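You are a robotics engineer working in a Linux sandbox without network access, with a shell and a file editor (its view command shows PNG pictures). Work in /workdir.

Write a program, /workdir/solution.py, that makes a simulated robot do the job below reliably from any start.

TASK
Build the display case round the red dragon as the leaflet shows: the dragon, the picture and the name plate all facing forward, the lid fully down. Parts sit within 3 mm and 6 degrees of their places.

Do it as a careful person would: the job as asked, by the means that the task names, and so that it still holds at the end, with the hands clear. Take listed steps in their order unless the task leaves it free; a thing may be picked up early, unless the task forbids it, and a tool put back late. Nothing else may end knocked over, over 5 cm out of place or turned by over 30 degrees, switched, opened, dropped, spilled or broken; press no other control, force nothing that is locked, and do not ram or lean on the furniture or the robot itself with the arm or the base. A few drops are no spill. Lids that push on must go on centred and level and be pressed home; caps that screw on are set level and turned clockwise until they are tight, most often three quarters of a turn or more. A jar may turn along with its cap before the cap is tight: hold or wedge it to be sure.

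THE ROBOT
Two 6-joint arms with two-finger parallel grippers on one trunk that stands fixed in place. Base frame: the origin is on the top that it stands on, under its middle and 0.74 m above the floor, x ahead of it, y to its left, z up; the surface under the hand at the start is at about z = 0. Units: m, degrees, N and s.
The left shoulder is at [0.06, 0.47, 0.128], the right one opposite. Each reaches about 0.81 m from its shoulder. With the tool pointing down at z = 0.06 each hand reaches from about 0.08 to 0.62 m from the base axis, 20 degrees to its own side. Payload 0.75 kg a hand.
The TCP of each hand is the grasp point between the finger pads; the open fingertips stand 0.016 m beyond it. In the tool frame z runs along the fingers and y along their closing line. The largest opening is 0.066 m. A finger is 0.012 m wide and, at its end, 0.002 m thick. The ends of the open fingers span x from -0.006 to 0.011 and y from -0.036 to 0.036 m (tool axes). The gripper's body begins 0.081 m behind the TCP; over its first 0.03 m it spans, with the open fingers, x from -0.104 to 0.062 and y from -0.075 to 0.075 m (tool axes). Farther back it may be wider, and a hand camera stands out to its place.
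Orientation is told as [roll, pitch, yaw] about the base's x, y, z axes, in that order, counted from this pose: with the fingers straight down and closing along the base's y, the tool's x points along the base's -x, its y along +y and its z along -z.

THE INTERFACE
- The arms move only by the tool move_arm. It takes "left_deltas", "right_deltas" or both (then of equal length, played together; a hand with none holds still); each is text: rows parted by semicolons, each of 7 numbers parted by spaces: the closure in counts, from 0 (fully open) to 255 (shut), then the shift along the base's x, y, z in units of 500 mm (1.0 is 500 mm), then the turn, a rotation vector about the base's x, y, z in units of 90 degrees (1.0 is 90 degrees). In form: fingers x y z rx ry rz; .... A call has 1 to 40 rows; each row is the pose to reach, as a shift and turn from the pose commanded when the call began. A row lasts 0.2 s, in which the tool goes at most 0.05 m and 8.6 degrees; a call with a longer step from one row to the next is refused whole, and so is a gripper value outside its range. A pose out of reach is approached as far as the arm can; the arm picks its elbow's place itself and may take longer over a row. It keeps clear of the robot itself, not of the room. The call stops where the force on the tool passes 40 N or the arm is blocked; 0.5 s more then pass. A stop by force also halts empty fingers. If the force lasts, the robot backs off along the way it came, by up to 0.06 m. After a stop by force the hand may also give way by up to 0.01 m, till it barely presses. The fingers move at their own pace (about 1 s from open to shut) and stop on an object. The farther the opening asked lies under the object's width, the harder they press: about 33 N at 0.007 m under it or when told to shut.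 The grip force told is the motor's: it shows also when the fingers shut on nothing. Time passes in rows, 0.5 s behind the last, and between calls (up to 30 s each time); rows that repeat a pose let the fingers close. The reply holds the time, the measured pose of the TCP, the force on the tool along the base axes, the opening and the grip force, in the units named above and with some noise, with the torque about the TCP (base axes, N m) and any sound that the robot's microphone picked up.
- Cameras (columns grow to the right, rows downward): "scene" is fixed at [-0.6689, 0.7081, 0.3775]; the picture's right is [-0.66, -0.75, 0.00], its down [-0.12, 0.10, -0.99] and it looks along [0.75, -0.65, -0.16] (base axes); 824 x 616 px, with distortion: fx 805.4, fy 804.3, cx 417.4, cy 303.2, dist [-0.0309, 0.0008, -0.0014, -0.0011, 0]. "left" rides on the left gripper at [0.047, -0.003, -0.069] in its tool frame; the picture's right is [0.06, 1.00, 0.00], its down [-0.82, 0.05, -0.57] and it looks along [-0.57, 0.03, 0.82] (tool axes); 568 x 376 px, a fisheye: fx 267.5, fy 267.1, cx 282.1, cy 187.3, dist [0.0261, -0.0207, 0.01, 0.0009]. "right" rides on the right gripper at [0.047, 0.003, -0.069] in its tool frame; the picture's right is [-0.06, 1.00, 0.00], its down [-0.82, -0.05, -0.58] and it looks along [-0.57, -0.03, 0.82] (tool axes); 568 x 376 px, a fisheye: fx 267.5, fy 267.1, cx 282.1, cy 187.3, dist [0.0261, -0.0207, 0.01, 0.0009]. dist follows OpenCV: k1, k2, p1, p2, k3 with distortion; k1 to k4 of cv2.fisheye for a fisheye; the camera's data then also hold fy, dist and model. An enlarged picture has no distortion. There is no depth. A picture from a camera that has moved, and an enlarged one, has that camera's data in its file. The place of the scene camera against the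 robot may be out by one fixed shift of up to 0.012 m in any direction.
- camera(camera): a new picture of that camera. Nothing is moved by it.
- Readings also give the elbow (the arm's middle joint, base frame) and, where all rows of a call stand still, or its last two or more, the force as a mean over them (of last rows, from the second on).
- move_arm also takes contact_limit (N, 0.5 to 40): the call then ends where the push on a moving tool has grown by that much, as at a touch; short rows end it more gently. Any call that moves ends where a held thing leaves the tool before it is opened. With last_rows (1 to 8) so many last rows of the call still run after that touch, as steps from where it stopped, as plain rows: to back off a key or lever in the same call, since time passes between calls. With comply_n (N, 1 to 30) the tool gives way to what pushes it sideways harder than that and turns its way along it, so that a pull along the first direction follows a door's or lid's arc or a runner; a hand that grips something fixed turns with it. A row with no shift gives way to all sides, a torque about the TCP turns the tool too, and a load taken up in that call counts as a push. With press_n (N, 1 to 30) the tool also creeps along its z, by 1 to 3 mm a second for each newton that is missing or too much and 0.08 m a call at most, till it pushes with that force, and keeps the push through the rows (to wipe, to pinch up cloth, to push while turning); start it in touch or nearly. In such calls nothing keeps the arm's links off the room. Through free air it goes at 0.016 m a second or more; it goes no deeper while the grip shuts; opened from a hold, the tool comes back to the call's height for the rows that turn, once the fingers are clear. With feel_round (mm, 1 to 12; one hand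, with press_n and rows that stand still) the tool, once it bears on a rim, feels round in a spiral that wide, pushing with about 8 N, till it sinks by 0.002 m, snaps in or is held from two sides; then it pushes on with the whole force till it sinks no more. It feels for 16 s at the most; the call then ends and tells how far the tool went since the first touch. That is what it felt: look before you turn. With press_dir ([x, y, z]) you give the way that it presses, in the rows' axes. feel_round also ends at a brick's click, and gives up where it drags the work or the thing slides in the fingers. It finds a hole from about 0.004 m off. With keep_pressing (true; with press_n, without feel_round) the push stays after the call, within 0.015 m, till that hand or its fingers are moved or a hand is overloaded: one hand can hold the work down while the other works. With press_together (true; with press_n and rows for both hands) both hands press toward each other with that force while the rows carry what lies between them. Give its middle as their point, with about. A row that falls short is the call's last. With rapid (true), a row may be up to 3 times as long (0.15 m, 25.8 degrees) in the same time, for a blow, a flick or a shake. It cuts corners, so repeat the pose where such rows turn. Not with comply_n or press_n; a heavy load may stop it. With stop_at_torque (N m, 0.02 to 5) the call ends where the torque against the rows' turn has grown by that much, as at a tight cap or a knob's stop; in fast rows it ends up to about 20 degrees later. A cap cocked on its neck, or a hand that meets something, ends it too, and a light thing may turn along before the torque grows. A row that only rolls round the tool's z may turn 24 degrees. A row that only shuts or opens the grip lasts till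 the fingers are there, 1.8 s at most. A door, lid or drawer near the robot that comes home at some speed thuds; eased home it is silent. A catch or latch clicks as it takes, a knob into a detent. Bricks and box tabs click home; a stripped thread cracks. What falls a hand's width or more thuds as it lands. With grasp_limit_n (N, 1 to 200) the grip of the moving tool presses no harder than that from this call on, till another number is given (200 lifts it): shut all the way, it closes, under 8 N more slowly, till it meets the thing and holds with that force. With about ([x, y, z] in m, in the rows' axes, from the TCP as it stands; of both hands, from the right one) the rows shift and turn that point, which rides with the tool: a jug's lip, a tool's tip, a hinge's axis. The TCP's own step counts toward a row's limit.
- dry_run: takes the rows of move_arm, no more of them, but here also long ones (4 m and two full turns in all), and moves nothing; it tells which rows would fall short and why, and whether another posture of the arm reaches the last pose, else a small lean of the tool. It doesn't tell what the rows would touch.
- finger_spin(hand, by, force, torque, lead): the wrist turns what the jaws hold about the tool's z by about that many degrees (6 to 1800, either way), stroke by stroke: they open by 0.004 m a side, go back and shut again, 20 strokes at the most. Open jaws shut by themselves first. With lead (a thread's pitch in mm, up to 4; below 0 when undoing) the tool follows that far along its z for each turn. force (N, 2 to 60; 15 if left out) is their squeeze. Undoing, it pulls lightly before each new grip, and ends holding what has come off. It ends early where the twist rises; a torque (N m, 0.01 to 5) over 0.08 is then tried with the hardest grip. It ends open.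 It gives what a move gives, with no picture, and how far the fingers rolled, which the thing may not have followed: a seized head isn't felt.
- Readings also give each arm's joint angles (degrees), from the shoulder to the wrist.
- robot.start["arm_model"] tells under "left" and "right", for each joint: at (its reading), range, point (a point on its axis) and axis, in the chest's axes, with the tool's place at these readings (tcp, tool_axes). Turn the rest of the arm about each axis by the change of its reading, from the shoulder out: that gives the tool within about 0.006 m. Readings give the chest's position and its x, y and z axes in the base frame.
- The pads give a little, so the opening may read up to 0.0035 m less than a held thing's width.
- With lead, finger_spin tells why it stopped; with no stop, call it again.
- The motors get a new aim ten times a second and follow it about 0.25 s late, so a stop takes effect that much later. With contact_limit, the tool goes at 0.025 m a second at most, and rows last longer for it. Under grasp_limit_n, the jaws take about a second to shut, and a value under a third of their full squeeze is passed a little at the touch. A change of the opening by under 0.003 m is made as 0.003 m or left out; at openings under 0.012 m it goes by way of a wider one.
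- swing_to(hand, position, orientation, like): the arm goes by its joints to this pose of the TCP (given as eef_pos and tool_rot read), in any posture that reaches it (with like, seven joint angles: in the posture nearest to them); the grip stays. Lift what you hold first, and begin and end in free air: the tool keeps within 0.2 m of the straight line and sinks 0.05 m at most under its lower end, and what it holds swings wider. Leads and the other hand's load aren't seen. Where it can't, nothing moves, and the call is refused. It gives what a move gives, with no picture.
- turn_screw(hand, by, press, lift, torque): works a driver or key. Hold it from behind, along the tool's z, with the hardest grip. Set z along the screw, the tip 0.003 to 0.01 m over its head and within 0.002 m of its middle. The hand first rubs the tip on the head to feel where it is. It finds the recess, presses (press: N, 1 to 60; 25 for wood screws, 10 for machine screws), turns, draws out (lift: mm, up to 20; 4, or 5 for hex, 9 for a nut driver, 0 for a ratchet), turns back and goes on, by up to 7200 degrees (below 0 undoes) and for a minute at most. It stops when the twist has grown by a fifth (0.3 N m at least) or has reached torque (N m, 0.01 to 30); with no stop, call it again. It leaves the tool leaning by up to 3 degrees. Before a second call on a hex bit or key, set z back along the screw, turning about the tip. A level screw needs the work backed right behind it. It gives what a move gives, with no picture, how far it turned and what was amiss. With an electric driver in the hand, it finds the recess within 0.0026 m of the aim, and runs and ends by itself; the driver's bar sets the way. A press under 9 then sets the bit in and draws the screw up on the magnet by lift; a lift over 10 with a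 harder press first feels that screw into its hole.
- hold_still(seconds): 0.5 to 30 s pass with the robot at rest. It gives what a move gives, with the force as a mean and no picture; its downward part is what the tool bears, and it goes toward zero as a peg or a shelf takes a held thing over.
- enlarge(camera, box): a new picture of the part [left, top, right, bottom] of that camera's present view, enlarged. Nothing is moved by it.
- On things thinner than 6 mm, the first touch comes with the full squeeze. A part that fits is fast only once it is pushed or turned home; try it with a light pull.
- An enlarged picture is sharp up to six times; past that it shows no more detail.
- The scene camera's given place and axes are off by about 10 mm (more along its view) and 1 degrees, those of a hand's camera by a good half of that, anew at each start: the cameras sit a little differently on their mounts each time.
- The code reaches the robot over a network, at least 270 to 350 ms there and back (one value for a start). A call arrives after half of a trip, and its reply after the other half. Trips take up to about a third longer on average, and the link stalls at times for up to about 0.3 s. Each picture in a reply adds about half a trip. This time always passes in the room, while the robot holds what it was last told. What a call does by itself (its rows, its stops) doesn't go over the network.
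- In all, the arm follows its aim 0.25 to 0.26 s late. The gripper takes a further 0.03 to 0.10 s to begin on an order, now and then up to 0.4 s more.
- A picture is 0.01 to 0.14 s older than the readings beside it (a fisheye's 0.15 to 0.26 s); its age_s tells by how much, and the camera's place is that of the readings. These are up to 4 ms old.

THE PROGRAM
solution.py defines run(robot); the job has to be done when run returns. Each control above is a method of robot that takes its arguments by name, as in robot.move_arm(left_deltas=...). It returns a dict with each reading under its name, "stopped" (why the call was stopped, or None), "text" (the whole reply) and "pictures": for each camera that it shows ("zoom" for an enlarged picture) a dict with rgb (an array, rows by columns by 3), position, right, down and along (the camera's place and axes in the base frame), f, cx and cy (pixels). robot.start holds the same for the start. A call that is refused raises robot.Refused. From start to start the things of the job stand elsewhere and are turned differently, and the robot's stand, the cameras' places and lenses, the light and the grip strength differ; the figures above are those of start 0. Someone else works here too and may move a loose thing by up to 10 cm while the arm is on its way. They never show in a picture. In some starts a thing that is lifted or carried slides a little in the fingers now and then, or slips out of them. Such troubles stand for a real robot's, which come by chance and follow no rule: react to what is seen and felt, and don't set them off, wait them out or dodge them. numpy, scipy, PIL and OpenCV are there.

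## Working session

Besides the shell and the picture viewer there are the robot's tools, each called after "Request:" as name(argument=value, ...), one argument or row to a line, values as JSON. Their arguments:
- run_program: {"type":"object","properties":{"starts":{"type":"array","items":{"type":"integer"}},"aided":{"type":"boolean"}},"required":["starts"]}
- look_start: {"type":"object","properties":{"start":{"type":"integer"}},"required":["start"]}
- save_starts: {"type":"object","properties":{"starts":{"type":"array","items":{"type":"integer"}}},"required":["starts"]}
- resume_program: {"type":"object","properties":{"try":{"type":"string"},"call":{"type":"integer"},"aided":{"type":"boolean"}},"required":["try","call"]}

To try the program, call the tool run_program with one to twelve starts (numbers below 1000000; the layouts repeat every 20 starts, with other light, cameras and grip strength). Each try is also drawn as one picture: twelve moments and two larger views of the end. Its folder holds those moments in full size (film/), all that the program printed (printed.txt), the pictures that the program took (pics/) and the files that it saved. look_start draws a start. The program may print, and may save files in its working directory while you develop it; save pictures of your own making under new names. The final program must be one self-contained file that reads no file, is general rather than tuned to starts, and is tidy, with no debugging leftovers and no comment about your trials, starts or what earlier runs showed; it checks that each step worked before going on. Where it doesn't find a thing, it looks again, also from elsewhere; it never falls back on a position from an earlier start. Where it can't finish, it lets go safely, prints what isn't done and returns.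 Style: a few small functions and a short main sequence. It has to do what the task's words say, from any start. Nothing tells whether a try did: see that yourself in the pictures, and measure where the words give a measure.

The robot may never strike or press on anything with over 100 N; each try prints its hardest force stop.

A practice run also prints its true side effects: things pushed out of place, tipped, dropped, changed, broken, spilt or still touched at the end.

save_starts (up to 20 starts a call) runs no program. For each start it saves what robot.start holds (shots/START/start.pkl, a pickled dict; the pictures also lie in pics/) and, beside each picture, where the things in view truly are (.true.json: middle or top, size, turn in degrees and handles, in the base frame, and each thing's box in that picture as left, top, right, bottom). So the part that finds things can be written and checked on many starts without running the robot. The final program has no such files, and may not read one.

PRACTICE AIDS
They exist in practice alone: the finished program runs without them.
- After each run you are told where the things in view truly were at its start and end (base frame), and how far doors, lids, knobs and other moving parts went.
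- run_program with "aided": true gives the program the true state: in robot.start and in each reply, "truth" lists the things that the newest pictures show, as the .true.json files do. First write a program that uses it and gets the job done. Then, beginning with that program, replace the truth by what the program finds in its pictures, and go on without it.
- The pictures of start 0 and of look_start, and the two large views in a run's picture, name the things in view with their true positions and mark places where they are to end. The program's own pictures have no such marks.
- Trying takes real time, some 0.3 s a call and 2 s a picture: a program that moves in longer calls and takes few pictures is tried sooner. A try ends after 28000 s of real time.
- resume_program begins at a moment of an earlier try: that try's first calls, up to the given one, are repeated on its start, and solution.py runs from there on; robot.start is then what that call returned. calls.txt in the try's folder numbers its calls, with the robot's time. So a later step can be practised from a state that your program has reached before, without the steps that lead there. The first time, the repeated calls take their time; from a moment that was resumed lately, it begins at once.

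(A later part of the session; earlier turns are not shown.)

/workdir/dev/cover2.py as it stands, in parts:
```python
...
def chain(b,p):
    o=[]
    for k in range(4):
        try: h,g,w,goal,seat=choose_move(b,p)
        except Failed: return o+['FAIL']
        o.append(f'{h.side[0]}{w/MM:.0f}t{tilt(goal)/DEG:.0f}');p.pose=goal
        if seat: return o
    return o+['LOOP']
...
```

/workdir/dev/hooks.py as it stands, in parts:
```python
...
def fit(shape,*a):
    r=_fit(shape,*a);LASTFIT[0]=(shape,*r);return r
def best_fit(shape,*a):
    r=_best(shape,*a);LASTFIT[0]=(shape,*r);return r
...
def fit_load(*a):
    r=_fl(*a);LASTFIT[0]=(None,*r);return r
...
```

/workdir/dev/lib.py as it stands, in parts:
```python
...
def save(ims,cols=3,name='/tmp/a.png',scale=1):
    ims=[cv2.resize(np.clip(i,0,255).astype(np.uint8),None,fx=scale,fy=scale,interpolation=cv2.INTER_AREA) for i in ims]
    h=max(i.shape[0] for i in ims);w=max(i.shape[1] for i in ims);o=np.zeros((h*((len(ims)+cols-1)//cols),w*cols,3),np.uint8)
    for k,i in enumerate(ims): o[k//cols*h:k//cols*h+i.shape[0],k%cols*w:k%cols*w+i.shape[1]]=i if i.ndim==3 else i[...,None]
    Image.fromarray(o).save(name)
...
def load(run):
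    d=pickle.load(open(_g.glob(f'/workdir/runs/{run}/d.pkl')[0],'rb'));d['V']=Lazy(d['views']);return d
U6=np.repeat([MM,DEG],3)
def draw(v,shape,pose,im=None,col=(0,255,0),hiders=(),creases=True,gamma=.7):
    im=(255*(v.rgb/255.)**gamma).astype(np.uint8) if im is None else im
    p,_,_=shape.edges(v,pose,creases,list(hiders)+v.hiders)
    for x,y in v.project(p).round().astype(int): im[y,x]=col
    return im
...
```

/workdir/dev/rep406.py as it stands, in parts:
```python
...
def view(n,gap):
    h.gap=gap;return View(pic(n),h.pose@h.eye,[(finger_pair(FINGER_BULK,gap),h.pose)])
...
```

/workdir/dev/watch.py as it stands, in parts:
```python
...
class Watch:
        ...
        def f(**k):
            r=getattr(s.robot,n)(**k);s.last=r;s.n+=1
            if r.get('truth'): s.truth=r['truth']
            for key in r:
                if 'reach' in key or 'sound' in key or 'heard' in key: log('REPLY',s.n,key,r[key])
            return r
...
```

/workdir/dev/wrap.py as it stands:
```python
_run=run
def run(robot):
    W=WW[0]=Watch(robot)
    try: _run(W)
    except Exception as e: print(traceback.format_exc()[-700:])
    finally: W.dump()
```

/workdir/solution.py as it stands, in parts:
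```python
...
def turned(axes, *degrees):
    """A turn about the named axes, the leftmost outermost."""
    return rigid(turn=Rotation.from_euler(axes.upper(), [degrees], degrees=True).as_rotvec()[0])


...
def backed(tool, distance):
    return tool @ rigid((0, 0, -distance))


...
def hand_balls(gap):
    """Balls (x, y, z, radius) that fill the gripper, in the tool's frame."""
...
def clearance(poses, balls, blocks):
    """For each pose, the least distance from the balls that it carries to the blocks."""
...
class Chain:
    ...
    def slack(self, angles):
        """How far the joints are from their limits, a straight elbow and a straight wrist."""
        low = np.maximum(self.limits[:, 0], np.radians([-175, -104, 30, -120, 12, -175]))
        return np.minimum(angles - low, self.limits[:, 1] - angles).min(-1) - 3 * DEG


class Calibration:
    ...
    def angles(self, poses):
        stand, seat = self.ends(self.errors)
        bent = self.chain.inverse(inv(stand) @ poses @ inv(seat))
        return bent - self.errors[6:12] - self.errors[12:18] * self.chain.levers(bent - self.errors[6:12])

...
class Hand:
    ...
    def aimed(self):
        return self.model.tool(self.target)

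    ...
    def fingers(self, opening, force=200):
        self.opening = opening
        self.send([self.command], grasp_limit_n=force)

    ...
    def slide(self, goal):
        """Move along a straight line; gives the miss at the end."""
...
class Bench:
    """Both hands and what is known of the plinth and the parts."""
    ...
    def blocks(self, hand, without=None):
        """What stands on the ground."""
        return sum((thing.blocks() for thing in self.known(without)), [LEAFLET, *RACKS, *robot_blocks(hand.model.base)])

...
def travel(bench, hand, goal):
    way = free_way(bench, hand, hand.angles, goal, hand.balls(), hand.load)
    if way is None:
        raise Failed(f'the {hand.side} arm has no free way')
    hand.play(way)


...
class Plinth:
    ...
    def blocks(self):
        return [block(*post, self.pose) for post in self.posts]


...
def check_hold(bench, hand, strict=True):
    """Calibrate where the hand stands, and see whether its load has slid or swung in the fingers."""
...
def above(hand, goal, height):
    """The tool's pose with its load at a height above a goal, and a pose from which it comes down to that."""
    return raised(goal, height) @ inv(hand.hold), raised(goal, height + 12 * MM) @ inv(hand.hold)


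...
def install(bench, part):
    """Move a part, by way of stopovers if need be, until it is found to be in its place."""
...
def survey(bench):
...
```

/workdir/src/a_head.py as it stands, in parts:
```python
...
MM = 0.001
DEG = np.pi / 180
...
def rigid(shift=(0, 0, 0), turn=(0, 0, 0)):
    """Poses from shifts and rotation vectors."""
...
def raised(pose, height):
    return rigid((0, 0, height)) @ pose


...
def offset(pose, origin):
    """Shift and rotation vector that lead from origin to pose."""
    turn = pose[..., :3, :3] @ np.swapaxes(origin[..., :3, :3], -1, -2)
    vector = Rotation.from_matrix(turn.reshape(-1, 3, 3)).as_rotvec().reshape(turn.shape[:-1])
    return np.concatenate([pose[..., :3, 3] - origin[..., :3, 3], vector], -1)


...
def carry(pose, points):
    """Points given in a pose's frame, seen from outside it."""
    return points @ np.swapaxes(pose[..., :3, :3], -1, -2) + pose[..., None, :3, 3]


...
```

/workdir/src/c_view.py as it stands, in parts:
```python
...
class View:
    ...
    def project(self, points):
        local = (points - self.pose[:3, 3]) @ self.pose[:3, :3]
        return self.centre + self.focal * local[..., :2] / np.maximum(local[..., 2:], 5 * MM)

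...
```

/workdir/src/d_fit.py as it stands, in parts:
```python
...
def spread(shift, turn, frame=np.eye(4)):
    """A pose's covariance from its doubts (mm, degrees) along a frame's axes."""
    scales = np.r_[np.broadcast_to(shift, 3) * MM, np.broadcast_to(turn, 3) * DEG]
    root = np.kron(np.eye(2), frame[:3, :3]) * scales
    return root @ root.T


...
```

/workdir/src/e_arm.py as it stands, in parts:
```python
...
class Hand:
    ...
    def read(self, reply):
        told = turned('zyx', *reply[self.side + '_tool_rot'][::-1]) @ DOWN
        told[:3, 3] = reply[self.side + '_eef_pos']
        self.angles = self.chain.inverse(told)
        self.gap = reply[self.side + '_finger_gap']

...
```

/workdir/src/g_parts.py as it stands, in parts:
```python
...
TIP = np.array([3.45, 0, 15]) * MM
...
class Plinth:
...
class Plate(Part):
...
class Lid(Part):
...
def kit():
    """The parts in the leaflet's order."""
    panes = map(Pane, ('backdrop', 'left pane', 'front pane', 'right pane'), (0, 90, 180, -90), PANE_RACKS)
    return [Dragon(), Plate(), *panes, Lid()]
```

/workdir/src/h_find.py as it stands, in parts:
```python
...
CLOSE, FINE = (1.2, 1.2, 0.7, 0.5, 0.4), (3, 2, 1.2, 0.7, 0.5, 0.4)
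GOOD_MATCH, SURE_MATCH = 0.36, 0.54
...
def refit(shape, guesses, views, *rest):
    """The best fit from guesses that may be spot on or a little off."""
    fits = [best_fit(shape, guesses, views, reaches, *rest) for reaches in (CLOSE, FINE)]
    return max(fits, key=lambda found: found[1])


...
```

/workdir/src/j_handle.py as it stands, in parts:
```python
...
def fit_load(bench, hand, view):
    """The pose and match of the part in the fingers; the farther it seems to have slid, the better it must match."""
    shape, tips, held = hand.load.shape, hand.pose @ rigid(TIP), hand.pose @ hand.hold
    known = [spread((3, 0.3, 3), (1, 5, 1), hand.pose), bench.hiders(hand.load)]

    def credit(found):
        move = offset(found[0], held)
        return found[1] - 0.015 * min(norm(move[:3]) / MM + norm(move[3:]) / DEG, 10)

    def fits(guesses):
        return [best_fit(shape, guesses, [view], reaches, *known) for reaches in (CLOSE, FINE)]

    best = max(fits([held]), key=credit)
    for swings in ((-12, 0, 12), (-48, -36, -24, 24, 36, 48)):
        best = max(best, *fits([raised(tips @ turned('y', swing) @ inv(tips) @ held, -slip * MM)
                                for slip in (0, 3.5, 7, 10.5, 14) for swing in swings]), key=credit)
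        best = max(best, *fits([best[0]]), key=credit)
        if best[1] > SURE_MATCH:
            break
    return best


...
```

View /workdir/runs/058_start11/film.png

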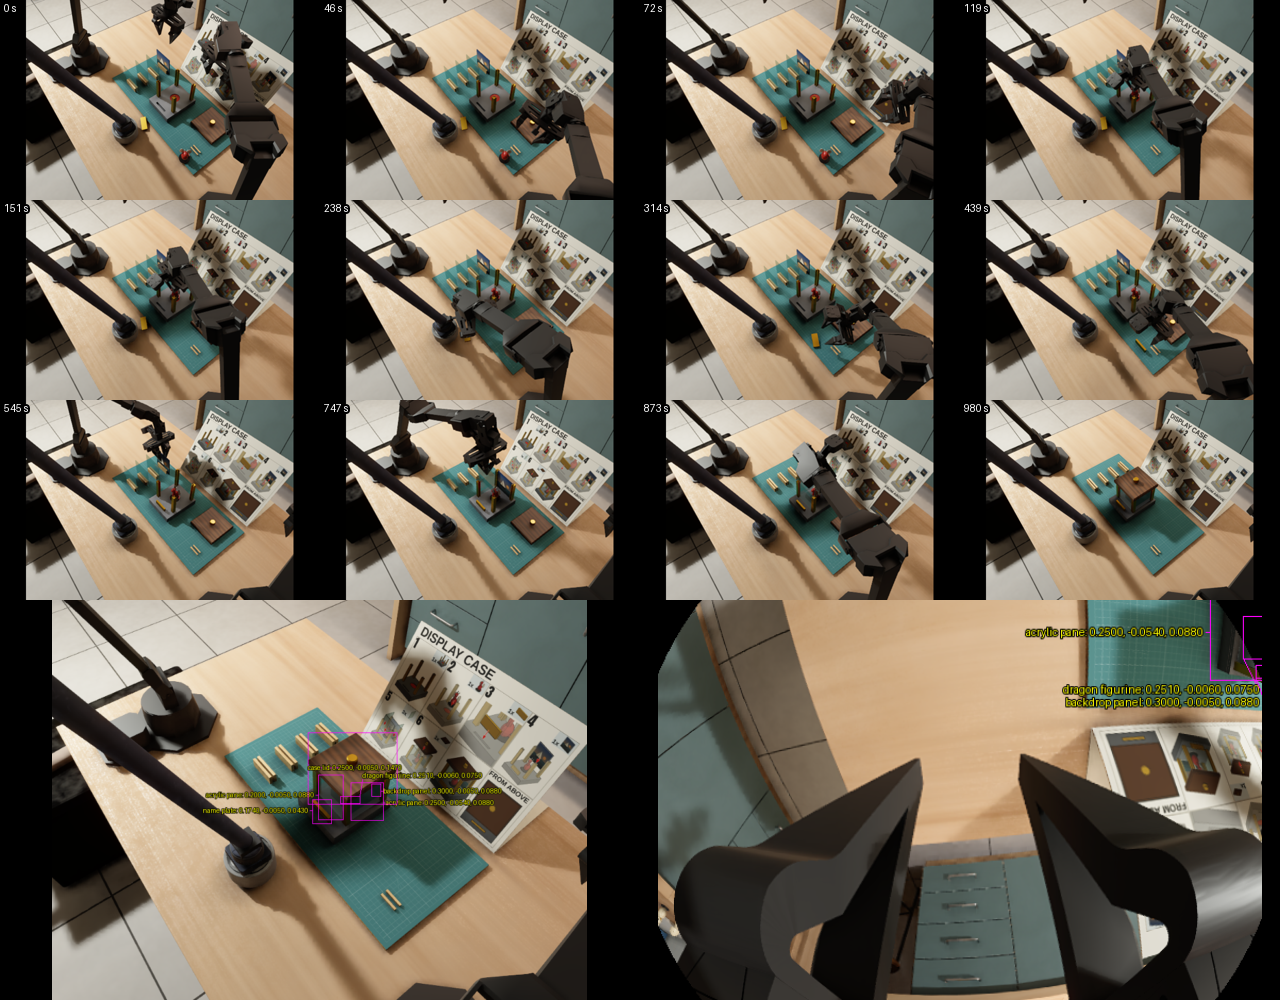

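```bash
cd /workdir && sh dev/lg 056_start314 | tail -32; cat dev/rep406.py; cat dev/show.py
```

```text
 lower c374 v85 -0.8,1.1,-0.0@109.7 -0.6,1.0,-0.0@106.9 -0.6,1.9,-0.1@106.2 -0.6,2.0,-0.1@103.3
 H c376 v86 loc1 j0.4 m0.56 at [9.6 -49.8 152 -0 0.3 -90 ] tip [0 1.7 51.8] gap 1.8 
 settle 0.4,0.1,0.8
 lower c387 v86 0.9,-0.3,0.1@94.2 1.1,-0.1,0.1@91.4 0.9,-0.2,0.1@88.6 1.0,0.2,0.1@85.8
 enter c387 v86
 headroom c387 v86 13
 lower c399 v86 1.2,-0.4,-0.1@32.2 0.8,-0.2,-0.1@25.9 0.9,-0.4,-0.3@19.8 0.9,-0.4,-0.3@13.9
 put c401 v86
 inspect c405 v88 plinth True [10 0 36] m0.47 [0.5 -0.3 0 0 0 0 ] 
 locate c405 v88 plinth [0.5 -0.3 0 0 0 0 ]
 choose_move c405 v88 lid right [-0 -0 19 0 -0 -120] 0.022 [10.1 -0 130 0 -0 -90 ] 0.008
 travel c406 v88 [-0 1 1]
 L c407 v89 loc1 j1.1 m0.80 [31.1 -160 8.1 -0.1 -0 88 ] 
 settle -0.4,0.8,-0.8
 L c410 v90 loc1 j0.5 m0.83 [31.1 -160 8.1 -0 -0.1 88 ] 
 settle 0.0,0.8,-0.4
 L c413 v91 loc1 j0.5 m0.85 [31.1 -160 8 -0 -0.1 88 ] 
 H c416 v92 loc1 j0.7 m0.81 at [30.9 -160 31.6 0.1 0.2 88.1] tip [0.5 0.8 18.3] gap 21.1 
 pick c416 v92
 travel c417 v92 [0 -1 2]
 H c418 v93 loc1 j0.4 m0.39 at [11.1 -0.7 159 -0.1 0.8 -86.3] tip [0.1 0.1 23.4] gap 20.8 
 headroom c418 v93 0
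 settle 0.4,-0.1,-2.1 -0.1,-0.0,-1.2
 H c424 v94 loc1 j0.7 m0.88 at [10.5 -0.6 144.9 0.4 -1.1 -86.3] tip [0.6 0.7 25.4] gap 20.8 
 settle 0.5,0.4,-0.6 -0.5,-0.2,-1.0
 lower c432 v94 -0.1,0.3,-0.0@11.4 -0.0,0.3,-0.0@8.1 0.0,0.7,-0.0@6.2 -0.2,0.1,-0.0@2.9
 enter c432 v94
 lower c433 v94 0.1,0.5,-0.0@-0.2
 put c435 v94
 inspect c439 v96 lid True [10 -0 161] m0.78 [10 0.2 130 -0.1 0.1 -89.9] 
 locate c439 v96 lid [10 0.2 130 -0.1 0.1 -89.9]
 travel c440 v96 [-3 1 3]
__name__='x'
exec(open('/workdir/dev/mock.py').read())
def pic(n):
    j=json.load(open(f'/workdir/runs/057_start406/pics/{n:03d}_zoom.json'));j['rgb']=np.array(Image.open(f'/workdir/runs/057_start406/pics/{n:03d}_zoom.png').convert('RGB'));return j
b=mock(6);h=b.hands[1];part=b.parts[0];b.plinth.pose=None
for p in b.parts: p.pose=None
find_fingers(h,[View(pic(n),np.eye(4)) for n in (7,9,12,13)])
def view(n,gap):
    h.gap=gap;return View(pic(n),h.pose@h.eye,[(finger_pair(FINGER_BULK,gap),h.pose)])
v=view(75,.03)
p,m=best_fit(part.shape,[h.pose@inv(g[0]) for g in part.grips[30:42]],[v],FINE,spread(3,5));hold0=inv(h.pose)@p
print('before',m,carry(inv(hold0),TIP[None])/MM)
h.load=part
exec(open('/workdir/dev/lib.py').read())
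# show.py run cols scale idx...
V=load(sys.argv[1])['V'];ims=[];K={p.name:p for p in kit()+[Plinth()]};Pane.shape=Shape([("dark",cuboid(*np.transpose(Pane.box)))],1)
for k in sys.argv[4:]:
    if 'start' in k: V=load(k)['V'];continue
    v=V[int(k)];im=(255*(v.rgb/255.)**.75).astype(np.uint8)
    if 'ppose' in v.i:
        for x,y in v.project(K[v.i['part']].shape.edges(v,v.i['ppose'],True,v.hiders+([] if v.i["part"]=="plinth" else [(Plinth.shape,np.eye(4))]))[0]).round().astype(int): im[y:y+2,x:x+2]=(0,255,0)
    if v.i['side']=='scene': im=np.ascontiguousarray(im[24:592,128:696])
    cv2.putText(im,f"{k} {v.i.get('tag')}",(5,20),0,.7,(255,0,255),2);ims.append(im)
save(ims,int(sys.argv[2]),scale=float(sys.argv[3]))
```

```bash
cd /workdir && cat dev/lib.py | head -50; python dev/show.py 056_start314 3 0.8 92 93 94; cat dev/holds.py
```

```text
import glob as _g, pickle, sys, time
for _f in sorted(_g.glob('/workdir/src/*.py')): exec(compile(open(_f).read(),_f,'exec'))
from PIL import Image
np.set_printoptions(precision=2,suppress=True,linewidth=200)
def save(ims,cols=3,name='/tmp/a.png',scale=1):
    ims=[cv2.resize(np.clip(i,0,255).astype(np.uint8),None,fx=scale,fy=scale,interpolation=cv2.INTER_AREA) for i in ims]
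    h=max(i.shape[0] for i in ims);w=max(i.shape[1] for i in ims);o=np.zeros((h*((len(ims)+cols-1)//cols),w*cols,3),np.uint8)
    for k,i in enumerate(ims): o[k//cols*h:k//cols*h+i.shape[0],k%cols*w:k%cols*w+i.shape[1]]=i if i.ndim==3 else i[...,None]
    Image.fromarray(o).save(name)
class Lazy:
    def __init__(s,l): s.l=l
    def __len__(s): return len(s.l)
    def __getitem__(s,k):
        i=dict(s.l[k])
        if i['rgb'].ndim<3: i['rgb']=cv2.imdecode(i['rgb'],1)
        v=View(i,i['pose'],[(finger_pair(FINGER_BULK,i['gap']),i['tool'])] if 'tool' in i else []);v.i=i;v.located=i['located'];return v
def load(run):
    d=pickle.load(open(_g.glob(f'/workdir/runs/{run}/d.pkl')[0],'rb'));d['V']=Lazy(d['views']);return d
U6=np.repeat([MM,DEG],3)
def draw(v,shape,pose,im=None,col=(0,255,0),hiders=(),creases=True,gamma=.7):
    im=(255*(v.rgb/255.)**gamma).astype(np.uint8) if im is None else im
    p,_,_=shape.edges(v,pose,creases,list(hiders)+v.hiders)
    for x,y in v.project(p).round().astype(int): im[y,x]=col
    return im
RUNS=sorted((f.split('/')[-2] for f in _g.glob('/workdir/runs/0[01][019]_start*/d.pkl') if not f.split('/')[-2].startswith('019')),key=lambda r:int(r.split('start')[1]))
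def cases(n):
    C=pickle.load(open(f'/tmp/{n}.pkl','rb'))
    for c in C:
        c['V']=[View(i,i['pose']) for i in c['views']];t=c['t']=c['views'][-1]['truth']
        c['moved']=any(i['truth']['centre']!=t['centre'] for i in c['views'])
        c['P']=rigid(t['centre']-c['B'])@turned('z',t['yaw']+90);c['s']=int(c['run'].split('start')[1])
    return C
exec(open('/workdir/dev/lib.py').read())
K={p.name:p for p in kit()};cen={'drag':(.72,-.9,40.5),'name':(0,0,12),'lid':(0,0,16.5)}
def spill_(part,view,pose):
    p,a,_=part.shape.edges(view,pose,False,view.hiders)
    if not len(p): return 1
    return sample(view.likeness(part.colour),view.project(p+1.5*MM*a)[None]).mean()
for f in sorted(sum((_g.glob(f'/workdir/runs/{a}*/d.pkl') for a in sys.argv[1:]),[])):
    r=f.split('/')[-2];d=load(r)
    for k,i in enumerate(d['views']):
        if i.get('tag')!='check_hold' or 'ppose' not in i or not K[i['part']].colour: continue
        part=K[i['part']];held=i['tool']@i['hold'];o=offset(i['ppose'],held)
        if norm(o[:3])<1.5*MM and norm(o[3:])<4*DEG: continue
        v=d['V'][k];T=[t for t in i['truth'] if i['part'][-3:] in t['name']]
        if not T: continue
        def err(p):
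            c=carry(p,np.array([cen[i['part'][:4]]])*MM)[0];return norm(T[0]['centre']-d['B']-c)/MM
        S=spread((3,.3,3),(1,5,1),i['tool'])
        a,ma=refit(part.shape,[held],[v],S);b,mb=fit(part.shape,i['ppose'],[v],(.4,),S)
        print(r,k,i['part'][:4],f'move {norm(o[:3])/MM:.1f}mm {norm(o[3:])/DEG:.0f}d | near m{ma:.2f} e{err(a):.1f} s{spill_(part,v,a):.2f} | chosen m{mb:.2f} e{err(b):.1f} s{spill_(part,v,b):.2f}','BAD' if err(b)>2.2 and err(b)>err(a)+1 else '')
```

View /tmp/a.png

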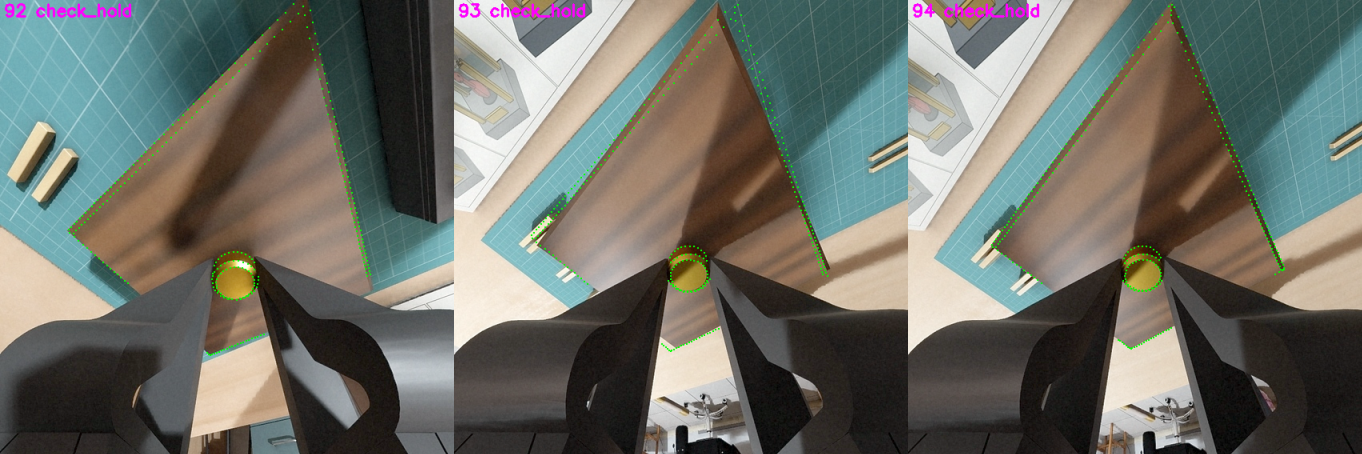

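```bash
cd /workdir && cat > dev/holds2.py <<'E'
exec(open('/workdir/dev/lib.py').read())
from types import SimpleNamespace as NS
from multiprocessing import Pool
K={p.name:p for p in kit()}
def one(f):
    r=f.split('/')[-2];d=load(r);out=[]
    for k,i in enumerate(d['views']):
        if i.get('tag')!='check_hold' or 'ppose' not in i or not K[i['part']].colour: continue
        part=K[i['part']];held=i['tool']@i['hold'];o=offset(i['ppose'],held)
        if norm(o[:3])<1.5*MM and norm(o[3:])<4*DEG: continue
        h=NS(load=part,pose=i['tool'],hold=i['hold']);b=NS(hiders=lambda *a:[(Plinth.shape,np.eye(4))])
        t=time.process_time();p,m=fit_load(b,h,d['V'][k]);o=offset(p,held)
        out.append((round(m,2),r,k,i['part'],round(norm(o[:3])/MM,1),round(norm(o[3:])/DEG),round(time.process_time()-t,1)))
    return out
fs=sorted(sum((_g.glob(f'/workdir/runs/{a}*/d.pkl') for a in sys.argv[1:]),[]))
R=sorted(sum(map(one,fs),[]))
print(len(R))
for r in R[:12]: print(r)
print('max swing',sorted(R,key=lambda r:-r[5])[:8])
print('max time',sorted(R,key=lambda r:-r[6])[:3])
E
nproc; OMP_NUM_THREADS=1 timeout 560 python dev/holds2.py 052 055 056 058
```

```text
2
39
(np.float64(0.3), '056_start314', 93, 'lid', np.float64(0.3), 3, 1.4)
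(np.float64(0.67), '055_start309', 114, 'lid', np.float64(3.4), 3, 0.5)
(np.float64(0.72), '052_start11', 125, 'lid', np.float64(2.5), 0, 0.5)
(np.float64(0.73), '055_start303', 34, 'dragon', np.float64(1.8), 2, 0.9)
(np.float64(0.74), '055_start309', 43, 'dragon', np.float64(3.2), 4, 0.9)
(np.float64(0.75), '052_start105', 41, 'dragon', np.float64(3.4), 4, 0.8)
(np.float64(0.76), '052_start11', 126, 'lid', np.float64(3.2), 3, 0.6)
(np.float64(0.76), '052_start203', 39, 'dragon', np.float64(3.5), 4, 1.0)
(np.float64(0.76), '055_start305', 117, 'lid', np.float64(6.0), 3, 0.5)
(np.float64(0.76), '055_start309', 113, 'lid', np.float64(3.6), 1, 0.5)
(np.float64(0.76), '056_start317', 95, 'lid', np.float64(3.5), 1, 0.5)
(np.float64(0.77), '055_start308', 36, 'dragon', np.float64(17.0), 16, 0.8)
max swing [(np.float64(0.77), '055_start308', 36, 'dragon', np.float64(17.0), 16, 0.8), (np.float64(0.92), '055_start301', 55, 'name plate', np.float64(3.3), 6, 0.3), (np.float64(0.93), '056_start312', 77, 'name plate', np.float64(2.9), 6, 0.3), (np.float64(0.74), '055_start309', 43, 'dragon', np.float64(3.2), 4, 0.9), (np.float64(0.75), '052_start105', 41, 'dragon', np.float64(3.4), 4, 0.8), (np.float64(0.76), '052_start203', 39, 'dragon', np.float64(3.5), 4, 1.0), (np.float64(0.78), '052_start208', 37, 'dragon', np.float64(3.8), 4, 0.9), (np.float64(0.8), '058_start314', 34, 'dragon', np.float64(4.0), 4, 1.0)]
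max time [(np.float64(0.3), '056_start314', 93, 'lid', np.float64(0.3), 3, 1.4), (np.float64(0.76), '052_start203', 39, 'dragon', np.float64(3.5), 4, 1.0), (np.float64(0.8), '058_start314', 34, 'dragon', np.float64(4.0), 4, 1.0)]
```

```bash
cd /workdir && cat > /tmp/t.py <<'E'
exec(open('/workdir/dev/lib.py').read())
d=load('056_start314');i=d['views'][93];v=d['V'][93];part=Lid()
held=i['tool']@i['hold'];tips=i['tool']@rigid(TIP)
true=i['tool']@inv(d['views'][94]['tool'])@d['views'][94]['ppose']
print(offset(inv(i['tool'])@true,i['hold'])/U6)
for S in (spread((3,.3,3),(1,5,1),i['tool']),spread((3,.3,3),(1,5,2),i['tool'])):
  for slip in (0,3.5,7,10.5):
    g=raised(held,-slip*MM)
    o=[]
    for R in (CLOSE,FINE,(5,*FINE)):
        p,m=fit(part.shape,g,[v],R,S);p2,m2=refit(part.shape,[p],[v],S);o+=[m,m2]
    print(slip,np.array(o))
E
python /tmp/t.py
```

```text
[-0.01 -0.09  7.13  0.11 -0.01 -7.11]
0 [0.3  0.31 0.38 0.87 0.38 0.87]
3.5 [0.33 0.39 0.38 0.87 0.37 0.87]
7 [0.33 0.38 0.37 0.87 0.87 0.87]
10.5 [0.29 0.87 0.33 0.87 0.87 0.87]
0 [0.27 0.87 0.87 0.87 0.87 0.87]
3.5 [0.33 0.87 0.87 0.87 0.87 0.87]
7 [0.33 0.87 0.87 0.87 0.87 0.87]
10.5 [0.31 0.87 0.87 0.87 0.87 0.87]
```

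```bash
cd /workdir && python - <<'E'
s=open('src/j_handle.py').read()
s=s.replace('''        return [best_fit(shape, guesses, [view], reaches, *known) for reaches in (CLOSE, FINE)]

    best = max(fits''','''        rough = [best_fit(shape, guesses, [view], reaches, *known) for reaches in (CLOSE, FINE)]
        return rough + [refit(shape, [pose], [view], *known) for pose, match in rough if match < SURE_MATCH + 0.1]

    best = max(fits''')
s=s.replace('''        best = max(best, *fits([best[0]]), key=credit)
''','')
open('src/j_handle.py','w').write(s)
E
sed -n 10,36p src/j_handle.py
cat dev/rep406.py > /tmp/t.py; cat >> /tmp/t.py <<'E'
for n in range(76,90):
    try: v=view(n,.011)
    except FileNotFoundError: continue
    h.hold=hold0;p,m=fit_load(b,h,v);print(n,round(m,2),offset(inv(h.pose)@p,hold0)/U6)
E
python /tmp/t.py; OMP_NUM_THREADS=1 timeout 500 python dev/holds2.py 043 046 052 053 054 055 056 058 | sed 's/np.float64//g'
```

```text
def fit_load(bench, hand, view):
    """The pose and match of the part in the fingers; the farther it seems to have slid, the better it must match."""
    shape, tips, held = hand.load.shape, hand.pose @ rigid(TIP), hand.pose @ hand.hold
    known = [spread((3, 0.3, 3), (1, 5, 1), hand.pose), bench.hiders(hand.load)]

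    def credit(found):
        move = offset(found[0], held)
        return found[1] - 0.015 * min(norm(move[:3]) / MM + norm(move[3:]) / DEG, 10)

    def fits(guesses):
        rough = [best_fit(shape, guesses, [view], reaches, *known) for reaches in (CLOSE, FINE)]
        return rough + [refit(shape, [pose], [view], *known) for pose, match in rough if match < SURE_MATCH + 0.1]

    best = max(fits([held]), key=credit)
    for swings in ((-12, 0, 12), (-48, -36, -24, 24, 36, 48)):
        best = max(best, *fits([raised(tips @ turned('y', swing) @ inv(tips) @ held, -slip * MM)
                                for slip in (0, 3.5, 7, 10.5, 14) for swing in swings]), key=credit)
        if best[1] > SURE_MATCH:
            break
    return best


def check_hold(bench, hand, strict=True):
    """Calibrate where the hand stands, and see whether its load has slid or swung in the fingers."""
    part = hand.load
before 0.7274590290418381 [[-6.71 -0.1  46.44]]
79 0.66 [35.5  -0.36 -0.34  2.13 33.57  5.76]
82 0.76 [35.53 -0.39 -0.13  2.5  33.59  7.65]
89 0.64 [35.6  -0.35 -0.24  1.97 34.05  5.55]
62
((0.65), '054_start10', 37, 'dragon', (6.2), 5, 1.0)
((0.67), '055_start309', 114, 'lid', (3.4), 3, 0.5)
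((0.72), '052_start11', 125, 'lid', (2.5), 0, 0.5)
((0.73), '055_start303', 34, 'dragon', (1.8), 2, 0.9)
((0.74), '052_start105', 41, 'dragon', (3.4), 4, 0.8)
((0.74), '055_start309', 43, 'dragon', (3.2), 4, 0.8)
((0.76), '052_start11', 126, 'lid', (3.2), 3, 0.5)
((0.76), '052_start203', 39, 'dragon', (3.5), 4, 1.0)
((0.76), '055_start305', 117, 'lid', (6.0), 3, 0.6)
((0.76), '055_start309', 113, 'lid', (3.6), 1, 0.5)
((0.76), '056_start317', 95, 'lid', (3.5), 1, 0.5)
((0.77), '046_start208', 37, 'dragon', (3.5), 4, 0.9)
max swing [((0.77), '055_start308', 36, 'dragon', (17.0), 16, 1.0), ((0.93), '054_start3', 91, 'name plate', (4.9), 9, 0.3), ((0.89), '043_start17', 51, 'name plate', (3.2), 8, 0.3), ((0.84), '054_start15', 77, 'name plate', (1.1), 7, 0.3), ((0.87), '056_start314', 93, 'lid', (7.1), 7, 0.6), ((0.92), '055_start301', 55, 'name plate', (3.3), 6, 0.3), ((0.93), '056_start312', 77, 'name plate', (2.9), 6, 0.3), ((0.65), '054_start10', 37, 'dragon', (6.2), 5, 1.0)]
max time [((0.65), '054_start10', 37, 'dragon', (6.2), 5, 1.0), ((0.76), '052_start203', 39, 'dragon', (3.5), 4, 1.0), ((0.77), '055_start308', 36, 'dragon', (17.0), 16, 1.0)]
```

```bash
cd /workdir && python - <<'E'
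s=open('src/j_handle.py').read()
s=s.replace("for pose, match in rough if match < SURE_MATCH + 0.1]","for pose, _ in rough]")
open('src/j_handle.py','w').write(s)
s=open('dev/holds2.py').read()
s=s.replace("        if norm(o[:3])<1.5*MM and norm(o[3:])<4*DEG: continue\n","")
s=s.replace("o=offset(p,held)\n","o=offset(p,i['ppose'])\n")
s=s.replace("print('max swing'","print('max shift',sorted(R,key=lambda r:-r[4])[:8])\nprint('max swing'")
open('dev/holds3.py','w').write(s)
E
python /tmp/t.py; (OMP_NUM_THREADS=1 timeout 550 python dev/holds3.py 041 042 054 058 | sed 's/np.float64//g' > /tmp/o1 &  OMP_NUM_THREADS=1 timeout 550 python dev/holds3.py 052 055 056 | sed 's/np.float64//g' > /tmp/o2; wait); cat /tmp/o1 /tmp/o2
```

```text
before 0.7274590290418381 [[-6.71 -0.1  46.44]]
79 0.79 [35.5  -0.32 -0.29  2.42 33.59  7.58]
82 0.76 [35.53 -0.39 -0.13  2.5  33.59  7.65]
89 0.76 [35.53 -0.35 -0.21  2.44 33.72  7.58]
348
((0.61), '042_start12', 38, 'dragon', (0.1), 0, 1.1)
((0.62), '054_start10', 38, 'dragon', (0.0), 0, 1.1)
((0.62), '054_start12', 34, 'dragon', (0.0), 0, 1.0)
((0.64), '042_start12', 34, 'dragon', (0.1), 1, 1.1)
((0.64), '042_start12', 35, 'dragon', (0.0), 0, 1.1)
((0.64), '042_start12', 37, 'dragon', (0.0), 0, 1.0)
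((0.65), '042_start12', 36, 'dragon', (0.2), 0, 1.0)
((0.65), '054_start10', 37, 'dragon', (0.0), 0, 1.1)
((0.66), '054_start12', 32, 'dragon', (0.0), 0, 1.0)
((0.67), '054_start12', 33, 'dragon', (0.1), 0, 1.1)
((0.67), '054_start17', 38, 'dragon', (0.0), 0, 1.1)
((0.68), '042_start12', 32, 'dragon', (0.0), 0, 1.1)
max shift [((0.89), '041_start13', 79, 'name plate', (7.0), 17, 0.4), ((0.85), '042_start13', 133, 'name plate', (6.9), 16, 0.6), ((0.88), '042_start13', 119, 'name plate', (6.7), 17, 0.4), ((0.91), '042_start13', 134, 'name plate', (6.7), 17, 0.5), ((0.87), '042_start4', 77, 'name plate', (3.5), 12, 0.5), ((0.88), '042_start13', 84, 'name plate', (3.5), 16, 0.4), ((0.83), '042_start4', 64, 'name plate', (3.2), 13, 0.5), ((0.89), '054_start15', 91, 'name plate', (2.2), 1, 0.3)]
max swing [((0.88), '042_start13', 119, 'name plate', (6.7), 17, 0.4), ((0.89), '041_start13', 79, 'name plate', (7.0), 17, 0.4), ((0.91), '042_start13', 134, 'name plate', (6.7), 17, 0.5), ((0.85), '042_start13', 133, 'name plate', (6.9), 16, 0.6), ((0.88), '042_start13', 84, 'name plate', (3.5), 16, 0.4), ((0.83), '042_start4', 64, 'name plate', (3.2), 13, 0.5), ((0.87), '042_start4', 77, 'name plate', (3.5), 12, 0.5), ((0.8), '042_start14', 45, 'name plate', (1.6), 4, 0.5)]
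max time [((0.73), '042_start3', 40, 'dragon', (0.1), 0, 1.6), ((0.73), '058_start409', 34, 'dragon', (0.0), 0, 1.6), ((0.75), '058_start11', 31, 'dragon', (0.0), 0, 1.6)]
306
((0.65), '056_start319', 38, 'dragon', (0.1), 0, 1.5)
((0.66), '056_start317', 37, 'dragon', (0.0), 0, 1.3)
((0.66), '056_start317', 38, 'dragon', (0.0), 0, 1.3)
((0.67), '055_start309', 114, 'lid', (0.0), 0, 0.9)
((0.67), '056_start319', 40, 'dragon', (0.6), 1, 1.3)
((0.68), '056_start316', 36, 'dragon', (0.1), 1, 1.6)
((0.69), '055_start306', 33, 'dragon', (0.0), 0, 1.1)
((0.69), '055_start306', 34, 'dragon', (0.1), 0, 1.1)
((0.69), '055_start307', 38, 'dragon', (0.0), 0, 1.1)
((0.69), '056_start312', 36, 'dragon', (0.0), 0, 1.1)
((0.69), '056_start312', 37, 'dragon', (0.0), 0, 1.1)
((0.69), '056_start312', 39, 'dragon', (0.0), 0, 1.1)
max shift [((0.82), '055_start301', 42, 'name plate', (5.6), 13, 0.6), ((0.87), '056_start314', 93, 'lid', (2.1), 4, 0.9), ((0.9), '055_start309', 53, 'name plate', (1.3), 1, 0.5), ((0.9), '055_start302', 45, 'name plate', (1.1), 2, 0.6), ((0.92), '056_start310', 49, 'name plate', (0.9), 2, 0.5), ((0.9), '055_start309', 54, 'name plate', (0.8), 0, 0.5), ((0.67), '056_start319', 40, 'dragon', (0.6), 1, 1.3), ((0.71), '055_start305', 58, 'dragon', (0.4), 0, 1.0)]
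max swing [((0.82), '055_start301', 42, 'name plate', (5.6), 13, 0.6), ((0.87), '056_start314', 93, 'lid', (2.1), 4, 0.9), ((0.9), '055_start302', 45, 'name plate', (1.1), 2, 0.6), ((0.92), '056_start310', 49, 'name plate', (0.9), 2, 0.5), ((0.67), '056_start319', 40, 'dragon', (0.6), 1, 1.3), ((0.68), '056_start316', 36, 'dragon', (0.1), 1, 1.6), ((0.9), '055_start309', 53, 'name plate', (1.3), 1, 0.5), ((0.92), '055_start308', 49, 'name plate', (0.2), 1, 0.4)]
max time [((0.74), '055_start303', 34, 'dragon', (0.1), 0, 1.7), ((0.75), '055_start303', 35, 'dragon', (0.0), 0, 1.7), ((0.77), '056_start315', 35, 'dragon', (0.0), 0, 1.7)]
```

```bash
cd /workdir && cat > /tmp/t2.py <<'E'
exec(open('/workdir/dev/lib.py').read())
from types import SimpleNamespace as NS
ims=[]
for r,k in (('055_start301',42),('054_start15',91),('042_start13',119)):
    d=load(r);i=d['views'][k];v=d['V'][k];part=Plate()
    held=i['tool']@i['hold'];S=spread((3,.3,3),(1,5,1),i['tool'])
    h=NS(load=part,pose=i['tool'],hold=i['hold']);b=NS(hiders=lambda *a:[(Plinth.shape,np.eye(4))])
    p,m=fit_load(b,h,v)
    T=[t for t in i['truth'] if 'plate' in t['name']][0]
    err=lambda p:norm(T['centre']-d['B']-carry(p,np.array([(0,0,12)])*MM)[0])/MM
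    print(r,'new',m,err(p),offset(p,held)/U6,'old',fit(part.shape,i['ppose'],[v],(.4,),S)[1],err(i['ppose']),offset(i['ppose'],held)/U6)
    for R in (CLOSE,FINE):
        q,m=fit(part.shape,held,[v],R,S);print('  ',m,err(q))
    for q in (p,i['ppose']):
        im=draw(v,part.shape,q);c=v.project(carry(q,np.array([(0,0,12)])*MM))[0].astype(int)
        ims.append(im[max(c[1]-140,0):c[1]+140,max(c[0]-140,0):c[0]+140])
save(ims,4,scale=1.3)
E
python /tmp/t2.py
```

```text
055_start301 new 0.8150807456313792 2.1358132757277013 [-0.03  0.25  2.28 -1.62 -2.63 -0.35] old 0.8555228288383467 1.0730149874282644 [ 0.47  0.17 -3.34  4.12  8.78  0.39]
   0.8150807456313792 2.1358132757277013
   0.8140234449181434 2.1349371346413446
054_start15 new 0.8939947926721263 3.287998383694574 [ 0.54  1.1   0.18  1.07 -2.72  0.12] old 0.8822218692364117 1.047437354106728 [ 1.4   1.05 -1.88  1.52 -1.83  0.44]
   0.8901042069485811 1.973859828816727
   0.8900884508794344 1.9686940654191327
042_start13 new 0.8778817018551732 1.1173491926649763 [ 0.29  0.   -0.09  0.43  0.22 -0.06] old 0.9271291094569372 4.8969370401786545 [ -4.52  -2.6   -3.98   8.62 -14.18  -0.24]
   0.8267753529320551 1.139558916257722
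   0.8313500366341817 1.1297127914460208
```

View /tmp/a.png

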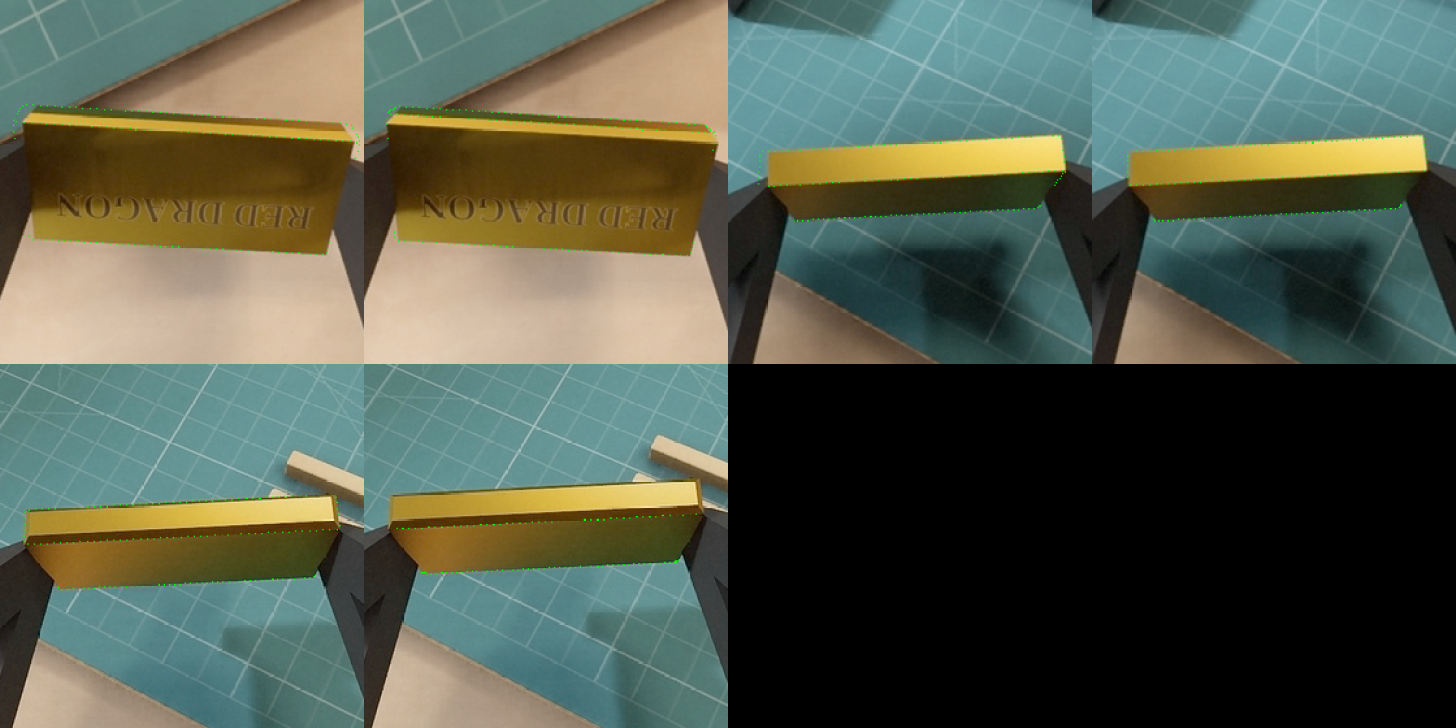

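```bash
cd /workdir && cat > dev/exp10.py <<'E'
_put0=put
STAGE=[0]
def put(bench,hand,goal,seat):
    if isinstance(hand.load,Dragon) and seat:
        rng=np.random.default_rng();STAGE[0]+=1
        if STAGE[0]==1:
            t=rigid(TIP)@turned('y',rng.choice([-30,30]))@rigid(-TIP)
            hand.hold=t@hand.hold;hand.grip=inv(hand.hold);print('false belief');check_hold(bench,hand)
        elif STAGE[0]==2:
            travel(bench,hand,above(hand,goal,seat+hand.load.hover)[0])
            for a in rng.permutation([-36,36]):
                g=hand.aimed@rigid(TIP)@turned('y',a)@rigid(-TIP)
                if hand.chain.slack(hand.model.angles(g))>0 and clearance(g,hand_balls(.03),bench.blocks(hand,hand.load))>3*MM:
                    hand.slide(raised(g,-10*MM));hand.fingers(hand.gap+14*MM);hand.slide(backed(hand.aimed,40*MM));hand.fingers(0);print('tipped',a);check_hold(bench,hand)
    _put0(bench,hand,goal,seat)
def run(robot):
    bench=Bench(robot,Plinth(),kit());survey(bench)
    try:
        install(bench,bench.parts[0])
        print('OK')
    except Failed as e: print('FAILED',e)
E
cat src/*.py dev/watch.py dev/hooks.py dev/exp10.py dev/wrap.py > solution.py; python -c "import solution"; rm -f log.txt
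```

```text
(no output)
```

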